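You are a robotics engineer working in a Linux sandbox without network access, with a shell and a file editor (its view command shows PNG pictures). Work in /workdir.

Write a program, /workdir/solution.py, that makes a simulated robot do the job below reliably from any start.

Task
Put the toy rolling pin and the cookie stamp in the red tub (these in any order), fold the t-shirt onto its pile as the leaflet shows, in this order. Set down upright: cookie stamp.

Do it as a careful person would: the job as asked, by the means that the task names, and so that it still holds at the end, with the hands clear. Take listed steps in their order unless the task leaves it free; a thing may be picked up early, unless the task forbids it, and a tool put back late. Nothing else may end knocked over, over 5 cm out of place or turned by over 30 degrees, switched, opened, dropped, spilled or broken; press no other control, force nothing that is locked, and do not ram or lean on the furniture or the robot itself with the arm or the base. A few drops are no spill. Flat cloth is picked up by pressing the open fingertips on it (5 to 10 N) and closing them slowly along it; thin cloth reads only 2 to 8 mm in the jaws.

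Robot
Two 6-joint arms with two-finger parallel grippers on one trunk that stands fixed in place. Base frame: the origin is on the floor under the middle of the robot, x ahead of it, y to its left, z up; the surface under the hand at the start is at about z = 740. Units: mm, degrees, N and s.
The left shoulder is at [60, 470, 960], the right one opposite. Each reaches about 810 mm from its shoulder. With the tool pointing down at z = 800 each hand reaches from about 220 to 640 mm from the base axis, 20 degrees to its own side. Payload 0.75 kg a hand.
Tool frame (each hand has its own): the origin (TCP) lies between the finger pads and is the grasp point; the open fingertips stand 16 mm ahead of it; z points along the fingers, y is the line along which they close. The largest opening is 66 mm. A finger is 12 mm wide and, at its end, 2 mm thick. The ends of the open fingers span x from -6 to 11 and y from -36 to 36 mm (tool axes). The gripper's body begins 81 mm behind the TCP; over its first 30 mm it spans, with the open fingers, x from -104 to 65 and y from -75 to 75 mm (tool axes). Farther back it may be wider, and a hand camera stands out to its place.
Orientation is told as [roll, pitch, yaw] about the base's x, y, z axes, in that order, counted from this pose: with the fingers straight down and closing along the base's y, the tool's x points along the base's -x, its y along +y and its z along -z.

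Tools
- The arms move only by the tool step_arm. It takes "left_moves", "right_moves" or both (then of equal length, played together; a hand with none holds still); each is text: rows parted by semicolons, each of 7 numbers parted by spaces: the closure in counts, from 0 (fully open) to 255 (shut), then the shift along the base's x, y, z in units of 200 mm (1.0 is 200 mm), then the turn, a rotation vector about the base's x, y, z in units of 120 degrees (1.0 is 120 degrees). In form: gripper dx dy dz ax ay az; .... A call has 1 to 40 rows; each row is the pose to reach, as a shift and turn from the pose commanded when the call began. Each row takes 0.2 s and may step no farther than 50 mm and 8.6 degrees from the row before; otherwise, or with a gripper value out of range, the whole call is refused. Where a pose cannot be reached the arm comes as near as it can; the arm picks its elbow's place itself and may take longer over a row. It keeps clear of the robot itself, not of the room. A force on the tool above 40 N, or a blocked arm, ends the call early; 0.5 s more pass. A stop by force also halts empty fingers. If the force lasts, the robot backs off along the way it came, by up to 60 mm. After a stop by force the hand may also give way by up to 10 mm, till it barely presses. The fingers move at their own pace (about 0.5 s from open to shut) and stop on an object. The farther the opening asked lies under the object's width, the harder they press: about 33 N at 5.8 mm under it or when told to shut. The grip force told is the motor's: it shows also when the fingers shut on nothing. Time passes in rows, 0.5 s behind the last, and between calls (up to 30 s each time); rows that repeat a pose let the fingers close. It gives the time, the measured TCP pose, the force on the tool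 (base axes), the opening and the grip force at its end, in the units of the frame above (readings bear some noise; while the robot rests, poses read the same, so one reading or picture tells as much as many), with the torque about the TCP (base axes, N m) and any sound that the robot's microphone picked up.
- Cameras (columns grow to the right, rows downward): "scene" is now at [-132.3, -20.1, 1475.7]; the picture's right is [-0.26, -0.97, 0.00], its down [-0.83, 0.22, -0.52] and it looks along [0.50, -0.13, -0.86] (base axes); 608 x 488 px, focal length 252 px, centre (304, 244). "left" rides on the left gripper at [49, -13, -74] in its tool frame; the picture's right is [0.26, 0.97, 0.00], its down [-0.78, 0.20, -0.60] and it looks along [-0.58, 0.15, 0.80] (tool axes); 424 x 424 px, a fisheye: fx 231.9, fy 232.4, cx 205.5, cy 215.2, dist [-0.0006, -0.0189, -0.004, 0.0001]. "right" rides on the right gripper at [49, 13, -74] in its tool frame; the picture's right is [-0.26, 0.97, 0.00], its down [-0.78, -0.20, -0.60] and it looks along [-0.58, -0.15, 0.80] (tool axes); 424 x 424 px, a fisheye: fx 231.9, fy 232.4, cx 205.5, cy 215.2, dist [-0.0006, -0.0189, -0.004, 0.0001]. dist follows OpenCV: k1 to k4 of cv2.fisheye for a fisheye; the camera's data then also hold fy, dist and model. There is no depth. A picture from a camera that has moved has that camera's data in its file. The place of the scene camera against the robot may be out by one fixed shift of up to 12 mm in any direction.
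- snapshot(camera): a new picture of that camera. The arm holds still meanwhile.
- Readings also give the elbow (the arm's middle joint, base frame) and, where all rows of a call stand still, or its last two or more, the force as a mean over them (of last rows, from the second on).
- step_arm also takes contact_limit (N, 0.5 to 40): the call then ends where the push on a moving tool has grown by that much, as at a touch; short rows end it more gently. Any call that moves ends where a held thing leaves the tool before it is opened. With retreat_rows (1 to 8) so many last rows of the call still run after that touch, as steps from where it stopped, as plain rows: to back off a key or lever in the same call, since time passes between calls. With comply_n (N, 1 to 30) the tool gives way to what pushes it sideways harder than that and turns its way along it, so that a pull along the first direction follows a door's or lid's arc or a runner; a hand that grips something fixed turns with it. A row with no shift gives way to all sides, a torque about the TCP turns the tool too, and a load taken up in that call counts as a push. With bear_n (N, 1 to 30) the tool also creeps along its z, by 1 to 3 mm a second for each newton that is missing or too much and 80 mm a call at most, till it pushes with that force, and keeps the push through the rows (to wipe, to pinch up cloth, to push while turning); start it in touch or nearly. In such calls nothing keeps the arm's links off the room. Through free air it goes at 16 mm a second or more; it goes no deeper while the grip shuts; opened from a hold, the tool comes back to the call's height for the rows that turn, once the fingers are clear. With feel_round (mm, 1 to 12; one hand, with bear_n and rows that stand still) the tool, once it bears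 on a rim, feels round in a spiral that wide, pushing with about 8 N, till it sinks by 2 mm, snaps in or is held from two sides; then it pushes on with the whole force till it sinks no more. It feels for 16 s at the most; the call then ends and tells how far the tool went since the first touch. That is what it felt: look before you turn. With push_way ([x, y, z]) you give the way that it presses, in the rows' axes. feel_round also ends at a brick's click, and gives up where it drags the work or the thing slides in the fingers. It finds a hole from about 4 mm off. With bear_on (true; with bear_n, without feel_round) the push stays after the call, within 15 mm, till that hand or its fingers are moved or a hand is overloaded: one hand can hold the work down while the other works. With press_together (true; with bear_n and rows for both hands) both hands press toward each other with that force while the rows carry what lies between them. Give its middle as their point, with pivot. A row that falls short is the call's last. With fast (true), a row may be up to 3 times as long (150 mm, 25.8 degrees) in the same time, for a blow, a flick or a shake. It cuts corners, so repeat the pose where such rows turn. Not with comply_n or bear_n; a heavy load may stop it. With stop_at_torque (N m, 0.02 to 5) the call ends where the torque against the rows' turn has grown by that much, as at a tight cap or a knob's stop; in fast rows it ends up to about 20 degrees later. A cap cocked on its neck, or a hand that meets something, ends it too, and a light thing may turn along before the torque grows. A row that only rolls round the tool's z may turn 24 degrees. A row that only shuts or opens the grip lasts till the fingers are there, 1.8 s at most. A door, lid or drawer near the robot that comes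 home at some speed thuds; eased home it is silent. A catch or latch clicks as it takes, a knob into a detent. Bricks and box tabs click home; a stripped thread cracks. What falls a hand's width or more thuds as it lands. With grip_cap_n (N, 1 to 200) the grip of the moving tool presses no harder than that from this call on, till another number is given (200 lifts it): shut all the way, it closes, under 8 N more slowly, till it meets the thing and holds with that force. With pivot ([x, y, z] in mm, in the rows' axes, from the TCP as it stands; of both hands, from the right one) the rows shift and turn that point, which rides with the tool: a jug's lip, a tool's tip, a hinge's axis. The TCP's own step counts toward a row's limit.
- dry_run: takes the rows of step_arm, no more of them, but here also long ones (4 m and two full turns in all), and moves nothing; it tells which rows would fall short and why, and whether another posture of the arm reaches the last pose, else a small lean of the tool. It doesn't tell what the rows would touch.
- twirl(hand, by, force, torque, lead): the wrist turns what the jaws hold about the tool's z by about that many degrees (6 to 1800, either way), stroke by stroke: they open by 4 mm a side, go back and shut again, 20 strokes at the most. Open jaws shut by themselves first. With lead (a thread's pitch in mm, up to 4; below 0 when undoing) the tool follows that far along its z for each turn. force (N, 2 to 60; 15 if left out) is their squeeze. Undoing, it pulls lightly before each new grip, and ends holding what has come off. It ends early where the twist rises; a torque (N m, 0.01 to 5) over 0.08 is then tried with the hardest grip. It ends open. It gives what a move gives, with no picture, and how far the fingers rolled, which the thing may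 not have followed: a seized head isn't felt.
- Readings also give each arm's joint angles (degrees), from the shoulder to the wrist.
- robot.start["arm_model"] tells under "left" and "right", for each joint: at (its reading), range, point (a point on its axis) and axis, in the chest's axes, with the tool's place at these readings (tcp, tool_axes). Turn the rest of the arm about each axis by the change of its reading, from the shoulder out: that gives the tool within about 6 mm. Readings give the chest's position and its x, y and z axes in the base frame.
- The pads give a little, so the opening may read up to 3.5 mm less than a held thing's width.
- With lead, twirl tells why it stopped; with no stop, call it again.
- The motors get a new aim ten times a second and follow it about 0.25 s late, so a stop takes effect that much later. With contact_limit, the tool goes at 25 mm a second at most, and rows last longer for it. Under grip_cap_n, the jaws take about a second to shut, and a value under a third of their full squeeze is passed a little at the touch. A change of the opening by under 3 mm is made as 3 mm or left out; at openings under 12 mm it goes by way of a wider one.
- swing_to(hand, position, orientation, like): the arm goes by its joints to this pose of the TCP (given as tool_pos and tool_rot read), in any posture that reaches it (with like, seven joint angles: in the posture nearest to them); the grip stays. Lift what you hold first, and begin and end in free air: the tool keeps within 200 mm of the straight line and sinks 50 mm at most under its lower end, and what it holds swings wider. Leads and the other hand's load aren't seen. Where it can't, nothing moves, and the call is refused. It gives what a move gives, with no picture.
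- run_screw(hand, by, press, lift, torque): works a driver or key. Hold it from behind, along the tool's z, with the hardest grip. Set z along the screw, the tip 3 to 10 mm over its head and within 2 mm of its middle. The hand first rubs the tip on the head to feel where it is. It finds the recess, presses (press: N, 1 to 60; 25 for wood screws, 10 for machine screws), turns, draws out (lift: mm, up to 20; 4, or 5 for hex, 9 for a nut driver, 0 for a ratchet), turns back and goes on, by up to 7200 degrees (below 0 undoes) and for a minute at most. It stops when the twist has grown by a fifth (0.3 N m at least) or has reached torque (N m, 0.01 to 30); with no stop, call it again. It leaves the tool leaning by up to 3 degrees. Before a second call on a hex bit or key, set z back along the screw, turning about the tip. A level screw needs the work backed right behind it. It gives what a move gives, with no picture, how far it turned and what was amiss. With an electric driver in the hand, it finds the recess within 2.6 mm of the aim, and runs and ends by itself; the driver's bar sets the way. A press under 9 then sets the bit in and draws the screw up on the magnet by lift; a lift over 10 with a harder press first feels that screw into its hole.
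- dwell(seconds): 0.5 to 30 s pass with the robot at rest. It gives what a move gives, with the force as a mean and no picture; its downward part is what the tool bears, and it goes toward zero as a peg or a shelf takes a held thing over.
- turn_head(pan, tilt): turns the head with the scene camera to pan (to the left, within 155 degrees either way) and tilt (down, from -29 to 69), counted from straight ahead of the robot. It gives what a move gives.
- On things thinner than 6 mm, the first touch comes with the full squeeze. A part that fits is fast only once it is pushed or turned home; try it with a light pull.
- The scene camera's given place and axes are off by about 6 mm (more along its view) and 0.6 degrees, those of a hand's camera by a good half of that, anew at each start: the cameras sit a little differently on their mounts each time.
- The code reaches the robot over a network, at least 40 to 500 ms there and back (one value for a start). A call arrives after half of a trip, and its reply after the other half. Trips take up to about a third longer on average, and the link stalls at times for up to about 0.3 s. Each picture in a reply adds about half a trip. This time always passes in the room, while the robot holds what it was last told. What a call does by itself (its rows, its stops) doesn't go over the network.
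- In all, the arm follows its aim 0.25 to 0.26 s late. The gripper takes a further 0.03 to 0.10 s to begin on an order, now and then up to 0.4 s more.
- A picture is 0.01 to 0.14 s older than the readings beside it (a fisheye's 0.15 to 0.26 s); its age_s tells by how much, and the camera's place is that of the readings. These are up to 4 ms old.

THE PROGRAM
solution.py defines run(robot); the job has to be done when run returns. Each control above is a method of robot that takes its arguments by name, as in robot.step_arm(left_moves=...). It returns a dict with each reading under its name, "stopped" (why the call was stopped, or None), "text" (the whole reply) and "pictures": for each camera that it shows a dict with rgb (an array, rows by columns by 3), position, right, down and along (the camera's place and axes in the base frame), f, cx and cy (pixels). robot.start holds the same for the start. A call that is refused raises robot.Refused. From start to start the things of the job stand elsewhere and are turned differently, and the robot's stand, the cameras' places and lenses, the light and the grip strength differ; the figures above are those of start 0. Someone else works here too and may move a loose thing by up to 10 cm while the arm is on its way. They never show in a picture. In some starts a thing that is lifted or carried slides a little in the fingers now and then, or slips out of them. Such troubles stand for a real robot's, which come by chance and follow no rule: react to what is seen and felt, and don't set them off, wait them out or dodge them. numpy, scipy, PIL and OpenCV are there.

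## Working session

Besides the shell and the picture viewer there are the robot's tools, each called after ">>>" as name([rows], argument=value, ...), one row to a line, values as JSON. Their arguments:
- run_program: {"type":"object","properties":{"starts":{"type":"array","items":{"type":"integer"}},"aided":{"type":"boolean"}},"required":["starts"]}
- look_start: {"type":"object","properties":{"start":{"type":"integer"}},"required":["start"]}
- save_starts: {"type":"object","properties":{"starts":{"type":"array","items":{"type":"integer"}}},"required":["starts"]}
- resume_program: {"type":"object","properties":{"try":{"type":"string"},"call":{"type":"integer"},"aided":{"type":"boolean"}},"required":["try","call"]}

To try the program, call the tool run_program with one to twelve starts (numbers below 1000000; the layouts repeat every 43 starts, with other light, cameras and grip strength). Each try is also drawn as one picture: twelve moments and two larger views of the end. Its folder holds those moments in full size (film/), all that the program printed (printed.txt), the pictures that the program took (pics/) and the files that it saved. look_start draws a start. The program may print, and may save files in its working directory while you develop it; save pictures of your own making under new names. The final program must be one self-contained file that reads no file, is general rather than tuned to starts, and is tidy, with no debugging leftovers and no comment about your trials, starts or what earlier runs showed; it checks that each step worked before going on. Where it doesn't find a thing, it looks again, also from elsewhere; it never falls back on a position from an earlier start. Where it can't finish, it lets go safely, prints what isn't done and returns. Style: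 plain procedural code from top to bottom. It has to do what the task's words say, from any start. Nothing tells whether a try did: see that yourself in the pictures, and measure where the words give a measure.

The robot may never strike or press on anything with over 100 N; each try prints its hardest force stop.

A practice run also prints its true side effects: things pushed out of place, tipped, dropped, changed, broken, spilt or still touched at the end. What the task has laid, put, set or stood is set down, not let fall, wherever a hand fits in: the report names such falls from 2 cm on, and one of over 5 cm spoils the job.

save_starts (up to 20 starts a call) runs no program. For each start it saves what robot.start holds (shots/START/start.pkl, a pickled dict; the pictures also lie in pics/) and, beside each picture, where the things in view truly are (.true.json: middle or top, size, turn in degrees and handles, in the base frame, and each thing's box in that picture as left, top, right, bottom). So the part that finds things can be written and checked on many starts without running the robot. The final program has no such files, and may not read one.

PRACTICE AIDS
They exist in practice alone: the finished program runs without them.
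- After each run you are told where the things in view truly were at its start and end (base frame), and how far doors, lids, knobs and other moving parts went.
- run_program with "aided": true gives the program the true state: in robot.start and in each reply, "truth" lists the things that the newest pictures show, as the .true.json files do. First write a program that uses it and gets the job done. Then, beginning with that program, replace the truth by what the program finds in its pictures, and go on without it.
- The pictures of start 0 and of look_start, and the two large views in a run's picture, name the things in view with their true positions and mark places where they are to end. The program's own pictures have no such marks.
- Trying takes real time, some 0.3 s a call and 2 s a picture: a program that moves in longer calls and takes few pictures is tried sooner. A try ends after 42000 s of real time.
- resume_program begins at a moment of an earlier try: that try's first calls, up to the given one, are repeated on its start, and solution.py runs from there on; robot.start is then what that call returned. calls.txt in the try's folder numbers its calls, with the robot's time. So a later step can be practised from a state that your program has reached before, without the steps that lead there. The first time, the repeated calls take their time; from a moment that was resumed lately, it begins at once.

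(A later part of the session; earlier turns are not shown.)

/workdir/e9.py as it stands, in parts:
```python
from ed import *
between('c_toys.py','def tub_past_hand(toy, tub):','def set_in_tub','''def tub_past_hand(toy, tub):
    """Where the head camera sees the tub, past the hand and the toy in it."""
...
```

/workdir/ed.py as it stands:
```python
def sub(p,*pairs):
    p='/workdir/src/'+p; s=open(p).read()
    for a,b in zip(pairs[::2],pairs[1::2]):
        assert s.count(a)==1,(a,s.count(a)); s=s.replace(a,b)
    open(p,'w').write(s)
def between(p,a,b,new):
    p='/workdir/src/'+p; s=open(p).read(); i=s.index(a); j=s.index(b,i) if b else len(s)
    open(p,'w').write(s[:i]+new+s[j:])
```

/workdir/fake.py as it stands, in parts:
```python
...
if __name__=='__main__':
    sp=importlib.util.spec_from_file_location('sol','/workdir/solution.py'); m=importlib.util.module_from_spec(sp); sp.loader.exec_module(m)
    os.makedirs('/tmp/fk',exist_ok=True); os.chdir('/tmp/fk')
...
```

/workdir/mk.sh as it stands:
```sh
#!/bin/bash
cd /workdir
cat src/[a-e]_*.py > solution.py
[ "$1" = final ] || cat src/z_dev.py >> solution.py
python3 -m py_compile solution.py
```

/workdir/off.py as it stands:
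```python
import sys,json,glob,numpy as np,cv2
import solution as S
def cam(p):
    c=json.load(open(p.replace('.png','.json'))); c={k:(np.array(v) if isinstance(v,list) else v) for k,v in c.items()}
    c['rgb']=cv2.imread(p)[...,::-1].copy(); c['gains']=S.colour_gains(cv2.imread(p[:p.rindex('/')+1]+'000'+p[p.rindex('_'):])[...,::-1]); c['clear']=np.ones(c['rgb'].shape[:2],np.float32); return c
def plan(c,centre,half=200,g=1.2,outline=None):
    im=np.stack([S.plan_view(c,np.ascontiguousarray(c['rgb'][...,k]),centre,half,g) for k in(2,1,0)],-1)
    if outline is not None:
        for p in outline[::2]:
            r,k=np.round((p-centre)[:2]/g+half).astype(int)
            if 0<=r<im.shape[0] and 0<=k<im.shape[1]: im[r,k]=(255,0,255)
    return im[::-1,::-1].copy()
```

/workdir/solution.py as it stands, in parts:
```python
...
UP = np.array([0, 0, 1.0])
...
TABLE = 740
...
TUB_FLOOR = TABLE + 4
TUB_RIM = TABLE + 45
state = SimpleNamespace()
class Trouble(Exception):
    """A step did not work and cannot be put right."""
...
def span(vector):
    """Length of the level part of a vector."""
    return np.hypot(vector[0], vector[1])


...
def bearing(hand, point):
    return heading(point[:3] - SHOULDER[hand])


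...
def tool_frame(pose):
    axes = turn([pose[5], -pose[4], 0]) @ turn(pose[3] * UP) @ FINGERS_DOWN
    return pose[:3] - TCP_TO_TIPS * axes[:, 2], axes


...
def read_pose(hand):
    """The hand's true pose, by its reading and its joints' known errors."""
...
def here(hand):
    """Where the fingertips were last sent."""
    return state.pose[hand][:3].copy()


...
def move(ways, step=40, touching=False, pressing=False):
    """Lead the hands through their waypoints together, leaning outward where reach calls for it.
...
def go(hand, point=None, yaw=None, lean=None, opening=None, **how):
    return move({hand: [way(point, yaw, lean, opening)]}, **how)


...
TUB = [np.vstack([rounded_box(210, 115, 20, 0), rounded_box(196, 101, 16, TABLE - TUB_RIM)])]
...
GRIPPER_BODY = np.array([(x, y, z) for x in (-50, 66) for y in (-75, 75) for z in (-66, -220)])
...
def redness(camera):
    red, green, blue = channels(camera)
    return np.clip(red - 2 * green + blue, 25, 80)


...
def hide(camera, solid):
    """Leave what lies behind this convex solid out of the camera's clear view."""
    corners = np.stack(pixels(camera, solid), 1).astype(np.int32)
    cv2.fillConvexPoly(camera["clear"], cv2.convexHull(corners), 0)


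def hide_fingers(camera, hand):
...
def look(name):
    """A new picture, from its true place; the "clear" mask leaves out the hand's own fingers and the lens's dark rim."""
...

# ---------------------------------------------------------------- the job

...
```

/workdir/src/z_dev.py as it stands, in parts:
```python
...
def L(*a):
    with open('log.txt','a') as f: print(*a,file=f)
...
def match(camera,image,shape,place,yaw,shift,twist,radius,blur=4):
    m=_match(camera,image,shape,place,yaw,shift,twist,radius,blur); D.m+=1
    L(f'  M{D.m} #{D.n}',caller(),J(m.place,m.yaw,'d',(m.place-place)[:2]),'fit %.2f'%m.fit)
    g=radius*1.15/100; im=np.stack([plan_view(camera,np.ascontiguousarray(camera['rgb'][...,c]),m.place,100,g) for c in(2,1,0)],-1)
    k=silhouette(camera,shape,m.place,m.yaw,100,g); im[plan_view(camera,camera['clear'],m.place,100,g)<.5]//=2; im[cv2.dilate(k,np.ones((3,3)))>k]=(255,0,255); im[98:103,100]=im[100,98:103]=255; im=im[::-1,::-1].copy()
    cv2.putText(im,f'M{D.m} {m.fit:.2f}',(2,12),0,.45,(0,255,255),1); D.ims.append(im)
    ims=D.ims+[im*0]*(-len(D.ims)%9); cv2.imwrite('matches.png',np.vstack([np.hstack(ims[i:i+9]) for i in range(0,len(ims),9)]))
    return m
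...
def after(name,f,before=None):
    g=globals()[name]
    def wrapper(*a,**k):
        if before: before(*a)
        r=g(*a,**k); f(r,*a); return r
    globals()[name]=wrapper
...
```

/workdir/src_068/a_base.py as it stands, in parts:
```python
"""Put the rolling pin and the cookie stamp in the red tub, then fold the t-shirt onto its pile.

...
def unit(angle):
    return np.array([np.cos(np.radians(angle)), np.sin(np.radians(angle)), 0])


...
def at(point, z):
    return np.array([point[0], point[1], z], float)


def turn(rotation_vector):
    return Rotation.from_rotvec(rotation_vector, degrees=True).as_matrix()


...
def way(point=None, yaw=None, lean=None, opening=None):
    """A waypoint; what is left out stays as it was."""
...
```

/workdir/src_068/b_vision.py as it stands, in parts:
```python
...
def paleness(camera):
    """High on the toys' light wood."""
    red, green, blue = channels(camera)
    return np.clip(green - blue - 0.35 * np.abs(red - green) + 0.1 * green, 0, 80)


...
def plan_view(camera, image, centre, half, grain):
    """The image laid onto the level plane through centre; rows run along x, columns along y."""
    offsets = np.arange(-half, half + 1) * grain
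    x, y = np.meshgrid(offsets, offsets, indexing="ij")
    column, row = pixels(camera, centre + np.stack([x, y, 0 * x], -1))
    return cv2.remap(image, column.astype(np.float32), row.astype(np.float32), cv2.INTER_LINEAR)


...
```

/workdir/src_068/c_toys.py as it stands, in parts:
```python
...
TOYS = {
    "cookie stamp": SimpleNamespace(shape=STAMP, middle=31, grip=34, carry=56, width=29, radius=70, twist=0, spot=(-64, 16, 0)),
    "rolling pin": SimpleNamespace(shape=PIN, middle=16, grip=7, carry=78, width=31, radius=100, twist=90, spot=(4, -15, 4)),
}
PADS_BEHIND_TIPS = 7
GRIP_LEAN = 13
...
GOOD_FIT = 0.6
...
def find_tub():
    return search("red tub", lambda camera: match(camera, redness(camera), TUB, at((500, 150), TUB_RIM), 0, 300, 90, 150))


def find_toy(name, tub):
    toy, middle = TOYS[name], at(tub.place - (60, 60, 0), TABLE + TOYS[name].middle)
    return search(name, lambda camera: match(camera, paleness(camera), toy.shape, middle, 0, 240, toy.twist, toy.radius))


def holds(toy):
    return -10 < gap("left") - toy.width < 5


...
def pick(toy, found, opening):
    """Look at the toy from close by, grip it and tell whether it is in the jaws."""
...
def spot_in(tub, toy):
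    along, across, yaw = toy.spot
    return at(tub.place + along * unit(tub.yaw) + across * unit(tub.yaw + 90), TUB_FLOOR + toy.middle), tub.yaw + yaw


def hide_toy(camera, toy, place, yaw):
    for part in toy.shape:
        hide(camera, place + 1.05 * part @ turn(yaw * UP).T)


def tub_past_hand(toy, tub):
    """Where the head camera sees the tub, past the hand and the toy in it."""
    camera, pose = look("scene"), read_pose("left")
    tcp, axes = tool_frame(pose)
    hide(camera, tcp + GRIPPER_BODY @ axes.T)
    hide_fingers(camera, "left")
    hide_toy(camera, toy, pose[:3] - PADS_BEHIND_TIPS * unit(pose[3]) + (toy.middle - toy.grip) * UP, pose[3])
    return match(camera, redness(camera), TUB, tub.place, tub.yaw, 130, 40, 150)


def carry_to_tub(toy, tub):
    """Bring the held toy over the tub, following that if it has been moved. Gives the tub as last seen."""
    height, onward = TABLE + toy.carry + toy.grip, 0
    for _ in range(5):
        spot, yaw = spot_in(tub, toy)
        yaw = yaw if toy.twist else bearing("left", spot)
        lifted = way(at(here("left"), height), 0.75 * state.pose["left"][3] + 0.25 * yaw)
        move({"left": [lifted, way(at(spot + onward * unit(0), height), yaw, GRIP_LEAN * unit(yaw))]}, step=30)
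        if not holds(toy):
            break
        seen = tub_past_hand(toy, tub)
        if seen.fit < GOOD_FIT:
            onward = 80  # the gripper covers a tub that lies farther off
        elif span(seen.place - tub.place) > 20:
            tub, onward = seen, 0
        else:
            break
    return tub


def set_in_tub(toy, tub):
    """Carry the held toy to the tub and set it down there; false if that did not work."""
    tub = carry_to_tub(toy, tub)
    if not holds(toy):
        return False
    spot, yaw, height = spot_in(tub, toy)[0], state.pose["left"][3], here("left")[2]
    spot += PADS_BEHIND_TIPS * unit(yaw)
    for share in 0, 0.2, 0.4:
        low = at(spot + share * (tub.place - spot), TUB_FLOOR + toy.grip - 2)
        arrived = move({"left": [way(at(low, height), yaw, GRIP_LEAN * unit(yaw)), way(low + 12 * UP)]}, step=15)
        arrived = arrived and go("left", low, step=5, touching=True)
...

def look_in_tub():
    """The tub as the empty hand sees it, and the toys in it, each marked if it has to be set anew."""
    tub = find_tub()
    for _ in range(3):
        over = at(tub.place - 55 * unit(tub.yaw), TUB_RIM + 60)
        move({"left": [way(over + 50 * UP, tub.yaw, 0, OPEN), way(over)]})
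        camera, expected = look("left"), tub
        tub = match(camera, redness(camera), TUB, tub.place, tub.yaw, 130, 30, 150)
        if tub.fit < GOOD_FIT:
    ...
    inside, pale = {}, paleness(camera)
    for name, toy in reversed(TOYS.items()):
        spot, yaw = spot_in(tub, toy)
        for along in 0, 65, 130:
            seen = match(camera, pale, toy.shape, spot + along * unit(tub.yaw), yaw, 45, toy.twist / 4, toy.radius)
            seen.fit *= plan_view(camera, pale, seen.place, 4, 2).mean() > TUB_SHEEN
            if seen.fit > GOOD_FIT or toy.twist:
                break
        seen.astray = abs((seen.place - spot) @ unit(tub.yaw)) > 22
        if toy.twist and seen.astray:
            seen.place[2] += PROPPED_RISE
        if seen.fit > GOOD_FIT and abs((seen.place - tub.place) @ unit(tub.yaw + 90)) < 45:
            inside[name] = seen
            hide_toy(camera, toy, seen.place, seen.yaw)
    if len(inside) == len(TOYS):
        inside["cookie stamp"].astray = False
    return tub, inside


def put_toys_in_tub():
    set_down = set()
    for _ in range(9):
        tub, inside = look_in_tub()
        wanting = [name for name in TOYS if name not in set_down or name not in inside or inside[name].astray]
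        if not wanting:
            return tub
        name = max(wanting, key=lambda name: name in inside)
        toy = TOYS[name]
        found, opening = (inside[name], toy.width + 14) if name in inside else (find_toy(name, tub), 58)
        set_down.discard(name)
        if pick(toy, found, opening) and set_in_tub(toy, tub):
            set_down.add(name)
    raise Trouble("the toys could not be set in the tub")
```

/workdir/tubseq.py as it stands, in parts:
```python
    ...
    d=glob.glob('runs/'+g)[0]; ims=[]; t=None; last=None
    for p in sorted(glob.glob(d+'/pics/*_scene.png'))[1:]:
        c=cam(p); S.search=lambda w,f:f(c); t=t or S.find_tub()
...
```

View /workdir/v/a.png

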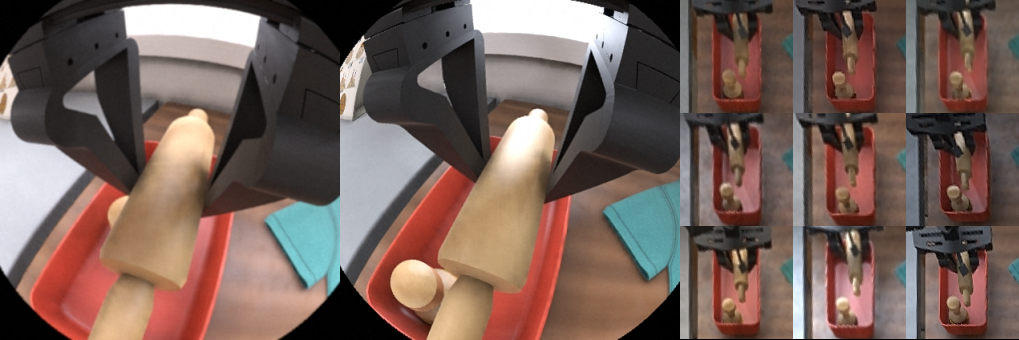

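```bash
cd /workdir && cat > t_st.py <<'E'
from off import *
pin,st=S.TOYS['rolling pin'],S.TOYS['cookie stamp']; out=[]
for d in sorted(glob.glob('runs/06[678]_*')):
    ps=sorted(glob.glob(d+'/pics/*_scene.png')); c=cam(ps[7]); S.search=lambda w,f:f(cam(ps[6])); tub=S.find_tub()
    sp,yaw=S.spot_in(tub,pin); pose=S.way(S.at(sp,S.TABLE+85),yaw,13*S.unit(yaw),31); S.read_pose=lambda h:pose; S.gap=lambda h:31; S.look=lambda n:c
    tub=S.tub_past_hand(pin,tub); spot=S.spot_in(tub,st)[0]; pale=S.paleness(c)
    m=S.match(c,pale,st.shape,spot,0,30,0,st.radius); q=(m.place-spot)@S.turn(tub.yaw*S.UP)
    out.append(f"{d[5:].replace('_start',':')} {q[0]:.0f},{q[1]:.0f} f{m.fit:.2f} p{S.plan_view(c,pale,spot,3,2).mean():.0f}")
print(' | '.join(out))
E
python3 t_st.py
```

```text
066:10 -3,2 f0.68 p35 | 066:22 2,-2 f0.78 p32 | 066:27 -5,8 f0.65 p27 | 066:43 -6,0 f0.68 p30 | 066:44 0,0 f0.67 p22 | 066:46 2,-5 f0.72 p25 | 066:52 -0,2 f0.72 p25 | 066:54 -2,2 f0.70 p28 | 066:56 -10,6 f0.63 p26 | 066:6 -8,0 f0.64 p29 | 067:101 2,5 f0.70 p19 | 067:103 37,-12 f0.68 p3 | 067:106 -5,10 f0.68 p28 | 067:109 -1,1 f0.73 p25 | 067:111 -5,5 f0.64 p21 | 067:114 -4,2 f0.69 p30 | 067:87 1,-2 f0.74 p28 | 067:90 -2,1 f0.68 p26 | 067:93 -3,3 f0.70 p24 | 067:98 -8,6 f0.59 p25 | 068:129 6,0 f0.75 p25 | 068:131 -2,6 f0.70 p22 | 068:132 -1,-5 f0.68 p27 | 068:134 1,5 f0.65 p20 | 068:137 -4,-1 f0.69 p28 | 068:138 -1,2 f0.70 p19 | 068:142 -5,0 f0.69 p34 | 068:143 1,-1 f0.65 p32 | 068:145 2,3 f0.72 p21 | 068:148 1,-1 f0.75 p28 | 068:150 -6,-3 f0.71 p31 | 068:90 30,-4 f0.35 p0
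```

```bash
cd /workdir && python3 - <<'E'
from ed import *
between('c_toys.py','def tub_past_hand(','def look_in_tub(','''def tub_past_hand(toy, tub):
    """Where the head camera sees the tub, past the hand and the toy in it, and whether the stamp is at its spot there."""
    camera, pose, stamp = look("scene"), read_pose("left"), TOYS["cookie stamp"]
    tcp, axes = tool_frame(pose)
    hide(camera, tcp + GRIPPER_BODY @ axes.T)
    hide_fingers(camera, "left")
    hide_toy(camera, toy, pose[:3] - PADS_BEHIND_TIPS * unit(pose[3]) + (toy.middle - toy.grip) * UP, pose[3])
    tub = match(camera, redness(camera), TUB, tub.place, tub.yaw, 130, 40, 150)
    spot = spot_in(tub, stamp)[0]
    seen = match(camera, paleness(camera), stamp.shape, spot, 0, 30, 0, stamp.radius)
    return tub, seen.fit > 0.45 and span(seen.place - spot) < 25


def carry_to_tub(toy, tub):
    """Bring the held toy over the tub, following that if it has been moved.

    Gives the tub as last seen, and whether the stamp was at its spot in it.
    """
    height, onward, stamp_at_spot = TABLE + toy.carry + toy.grip, 0, False
    for _ in range(5):
        spot, yaw = spot_in(tub, toy)
        yaw = yaw if toy.twist else bearing("left", spot)
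        lifted = way(at(here("left"), height), 0.75 * state.pose["left"][3] + 0.25 * yaw)
        move({"left": [lifted, way(at(spot + onward * unit(0), height), yaw, GRIP_LEAN * unit(yaw))]}, step=30)
        if not holds(toy):
            break
        seen, stamp_at_spot = tub_past_hand(toy, tub)
        if seen.fit < GOOD_FIT:
            onward = 80  # the gripper covers a tub that lies farther off
        elif span(seen.place - tub.place) > 20:
            tub, onward = seen, 0
        else:
            break
    return tub, stamp_at_spot


def set_down(low, yaw):
    """Bring the fingertips over this point and lower them to it; false if they were stopped."""
    over = way(at(low, here("left")[2]), yaw, GRIP_LEAN * unit(yaw))
    return move({"left": [over, way(low + 12 * UP)]}, step=15) and go("left", low, step=5, touching=True)


def release(toy):
    move({"left": [way(opening=toy.width + 11), way(), way(at(here("left"), TUB_RIM + 50))]}, step=25)


def set_in_tub(toy, tub):
    """Set the toy that is held over the tub down in it; false if that did not work."""
    spot, yaw, height = spot_in(tub, toy)[0], state.pose["left"][3], here("left")[2]
    spot += PADS_BEHIND_TIPS * unit(yaw)
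    for share in 0, 0.2, 0.4:
        if share:
            go("left", at(here("left"), height), step=15)
        arrived = set_down(at(spot + share * (tub.place - spot), TUB_FLOOR + toy.grip - 2), yaw)
        if arrived or not holds(toy):
            break
    arrived = arrived and holds(toy)
    release(toy)
    return arrived


''')
sub('c_toys.py','''        seen.astray = abs((seen.place - spot) @ unit(tub.yaw)) > 22
''','''        seen.astray = (abs((seen.place - spot) @ unit(tub.yaw)) if toy.twist else span(seen.place - spot)) > 22
''')
between('c_toys.py','def put_toys_in_tub(',None,'''def put_toys_in_tub():
    placed = set()
    for attempt in range(10):
        tub, inside = look_in_tub()
        wanting = [name for name in TOYS if name not in placed or name not in inside or inside[name].astray]
        if not wanting:
            return tub
        name = max(wanting, key=lambda name: name in inside)
        toy = TOYS[name]
        found, opening = (inside[name], toy.width + 14) if name in inside else (find_toy(name, tub), 58)
        placed.discard(name)
        if not pick(toy, found, opening):
            continue
        picked_at, picked_yaw = here("left"), state.pose["left"][3]
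        tub, stamp_at_spot = carry_to_tub(toy, tub)
        if not holds(toy):
            continue
        if name == "rolling pin" and name not in inside and not stamp_at_spot and attempt < 4:
            set_down(picked_at, picked_yaw)  # the stamp has been moved into the pin's way and is seen to first
            release(toy)
        elif set_in_tub(toy, tub):
            placed.add(name)
    raise Trouble("the toys could not be set in the tub")


''')
E
cat >> src/z_dev.py <<'E'
after('tub_past_hand',lambda r,*a:L('  N stamp at spot',r[1]))
E
./mk.sh; python3 - <<'E'
import re
s=open('/workdir/solution.py').read()
src=s[s.index('def put_toys_in_tub'):s.index('# ---------------------------------------------------------------- the job')]
src=src.replace('placed = set()','placed = {"cookie stamp"}').replace('tub, inside = look_in_tub()','tub, inside = (find_tub(),{"cookie stamp":SimpleNamespace(astray=False)}) if attempt==0 else look_in_tub()')
open('/workdir/q/a','w').write(src+'\ncalibrate(); put_toys_in_tub()\n')
E
cp job134.q q/b; ls q
```

```text
a
b
```

>>> resume_program(try="068_start90", call=33)

```text
start 90: the program ran to its end; ended at 177 s after 58 calls; force stops 0; side effects: none; picture: runs/079_start90/film.png
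truly, at the start (base frame, mm): toy rolling pin middle [311.0, 80.0, 756.0], turned -94.0 degrees; kid tub top [505.0, 110.0, 744.0], turned -90.0 degrees; cookie stamp middle [308.0, -57.0, 771.0], turned -105.0 degrees; teal t-shirt middle [505.0, -240.0, 742.0], its own corners (two of the hem, then the upper outer ends) [[287.0, -107.0, 742.0], [314.0, -407.0, 743.0], [626.0, -460.0, 743.0], [586.0, -1.0, 743.0]], the middle of its top edge [684.0, -224.0, 742.0], 100% lying open; red tub middle [505.0, 110.0, 762.0], turned -90.0 degrees
truly, at the end (base frame, mm): toy rolling pin middle [513.0, 99.0, 760.0], turned 6.0 degrees; kid tub top [507.0, 111.0, 744.0], turned -90.0 degrees; cookie stamp middle [442.0, 123.0, 775.0], turned -103.0 degrees; teal t-shirt middle [505.0, -240.0, 742.0], its own corners (two of the hem, then the upper outer ends) [[287.0, -107.0, 742.0], [314.0, -407.0, 743.0], [626.0, -460.0, 743.0], [586.0, -1.0, 743.0]], the middle of its top edge [684.0, -224.0, 742.0], 100% lying open; red tub middle [507.0, 111.0, 762.0], turned -90.0 degrees; folded yellow t-shirt middle [398.0, -610.0, 770.0], turned -95.0 degrees; folded pink t-shirt middle [403.0, -606.0, 750.0], turned -98.0 degrees; jam tart middle [365.0, -815.0, 750.0], turned -90.0 degrees; chocolate brownie middle [455.0, -815.0, 751.0], turned -95.0 degrees; honey bun middle [365.0, -900.0, 752.0], turned -90.0 degrees; t-shirt leaflet middle [649.0, -698.0, 873.0], turned -91.0 degrees; cake square middle [455.0, -900.0, 752.0], turned -86.0 degrees; hexagon cake middle [345.0, 510.0, 758.0], turned -90.0 degrees
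```

>>> resume_program(try="068_start134", call=137, aided=true)

```text
start 134: the program ran to its end; ended at 342 s after 22 calls; force stops 0; side effects: kid pile was pushed out of place; picture: runs/080_start134/film.png
truly, at the start (base frame, mm): toy rolling pin middle [355.0, 86.0, 756.0], turned -82.0 degrees; kid tub top [555.0, 160.0, 744.0], turned -90.0 degrees; cookie stamp middle [492.0, 11.0, 771.0], turned -60.0 degrees; teal t-shirt middle [555.0, -190.0, 742.0], its own corners (two of the hem, then the upper outer ends) [[337.0, -57.0, 742.0], [364.0, -357.0, 743.0], [676.0, -410.0, 743.0], [636.0, 49.0, 743.0]], the middle of its top edge [734.0, -174.0, 742.0], 100% lying open; red tub middle [555.0, 160.0, 762.0], turned -90.0 degrees; folded yellow t-shirt middle [491.0, -555.0, 770.0], turned -83.0 degrees; folded pink t-shirt middle [496.0, -546.0, 750.0], turned -85.0 degrees
truly, at the end (base frame, mm): toy rolling pin middle [559.0, 147.0, 760.0], turned 4.0 degrees; kid tub top [555.0, 160.0, 744.0], turned -90.0 degrees; cookie stamp middle [493.0, 179.0, 775.0], turned -46.0 degrees; teal t-shirt middle [386.0, -231.0, 796.0], its own corners (two of the hem, then the upper outer ends) [[457.0, -181.0, 786.0], [452.0, -275.0, 800.0], [452.0, -264.0, 805.0], [440.0, -229.0, 786.0]], the middle of its top edge [477.0, -181.0, 788.0], 29% lying open; hexagon cake middle [395.0, 560.0, 758.0], turned -90.0 degrees; jam tart middle [415.0, -765.0, 750.0], turned -90.0 degrees; hexagon cake middle [395.0, 650.0, 758.0], turned -90.0 degrees; chocolate brownie middle [505.0, -765.0, 751.0], turned -95.0 degrees; honey bun middle [415.0, -850.0, 752.0], turned -90.0 degrees; low wooden block middle [500.0, 670.0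, 753.0], turned -90.0 degrees; cake square middle [505.0, -850.0, 752.0], turned -86.0 degrees
```

```bash
cd /workdir && grep -E '^  N|set_down|release|close_on|TROUBLE|^  !' runs/079_*/log.txt | sed -E 's/ q \[.*\]//; s/ \[[0-9]+\] / /' | cut -c1-110 | tail -24; grep -E '^#.*square|^  G|^  !' runs/080_*/log.txt | cut -c1-100; cp runs/080_*/view_4.png v/a.png
```

```text
            set_down(picked_at, picked_yaw)  # the stamp has been moved into the pin's way and is seen to firs
            release(toy)
#19 104 close_on<pick l [305,72,747,-94,-1,-13] e [0,-1,-1] F [1,1,5] w 30.4 
  N stamp at spot False
#22 113 set_down<put_toys_in_tub l [305,72,759,-94,-1,-13] e [1,2,-1] F [1,-1,2] w 30.4 
#23 114 set_down<put_toys_in_tub l [305,72,747,-94,-1,-13] e [-1,2,0] F [0,0,3] w 30.4 
#24 117 release<put_toys_in_tub l [305,72,835,-94,-1,-13] e [0,-2,0] F [-2,0,-5] w 41.6 
#32 131 close_on<pick l [504,114,778,-39,10,-8] e [-1,1,-3] F [-5,4,2] w 27.6 
  N stamp at spot False
#35 136 set_down<set_in_tub l [440,115,788,-43,9,-9] e [-1,0,2] F [1,-1,1] w 27.6 
#36 137 set_down<set_in_tub l [440,115,776,-43,9,-9] e [-1,-1,-1] F [2,-2,2] w 27.6 
#37 139 release<set_in_tub l [440,115,835,-43,9,-9] e [2,-3,-1] F [0,0,-4] w 39.6 
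#47 159 close_on<pick l [304,74,747,-93,-1,-13] e [0,0,-1] F [-1,1,10] w 30.4 
  N stamp at spot True
#50 165 set_down<set_in_tub l [509,90,761,4,13,1] e [-1,2,-1] F [1,-2,2] w 30.4 
#51 167 set_down<set_in_tub l [509,90,749,4,13,1] e [0,2,4] F [-8,7,8] w 30.4 
#52 169 release<set_in_tub l [509,90,835,4,13,1] e [3,0,-1] F [0,1,-6] w 41.6 
  G u [-95,106] l [83,91,106,109] r [-91,-107,-118,-108]
  G cor [[-92,73],[-82,-81],[71,-120],[84,98]] hem [[83,27],[51,-94]] neck [99,15] top 817
#9 314 [29] square_up<tuck_test r [426,-325,891,109,-10,28] e [2,-1,-1] F [0,1,-5] w 50.2 q [6,16,0,
#12 327 [51] square_up<tuck_test r [383,-118,891,-71,10,-28] e [14,-39,-100] F [-6,-8,1] w 50.2 q [5
#13 329 [70] square_up<tuck_test r [383,-118,891,-71,10,-28] e [0,1,-1] F [0,-1,-5] w 50.2 q [58,41,
  G u [-97,111] l [83,82,91,96] r [-89,-97,-107,-102]
  G cor [[-85,80],[-82,-78],[79,-80],[88,83]] hem [[83,20],[48,-67]] neck [102,14] top 824
```

View /workdir/v/a.png

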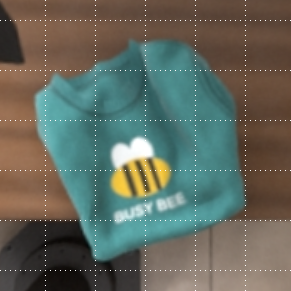

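```bash
cd /workdir && ./mk.sh final && rm -rf src_080 && cp -r src src_080 && ls q && grep -c "harness" solution.py; wc -l solution.py; awk 'length>128' solution.py
```

```text
0
1157 solution.py
```

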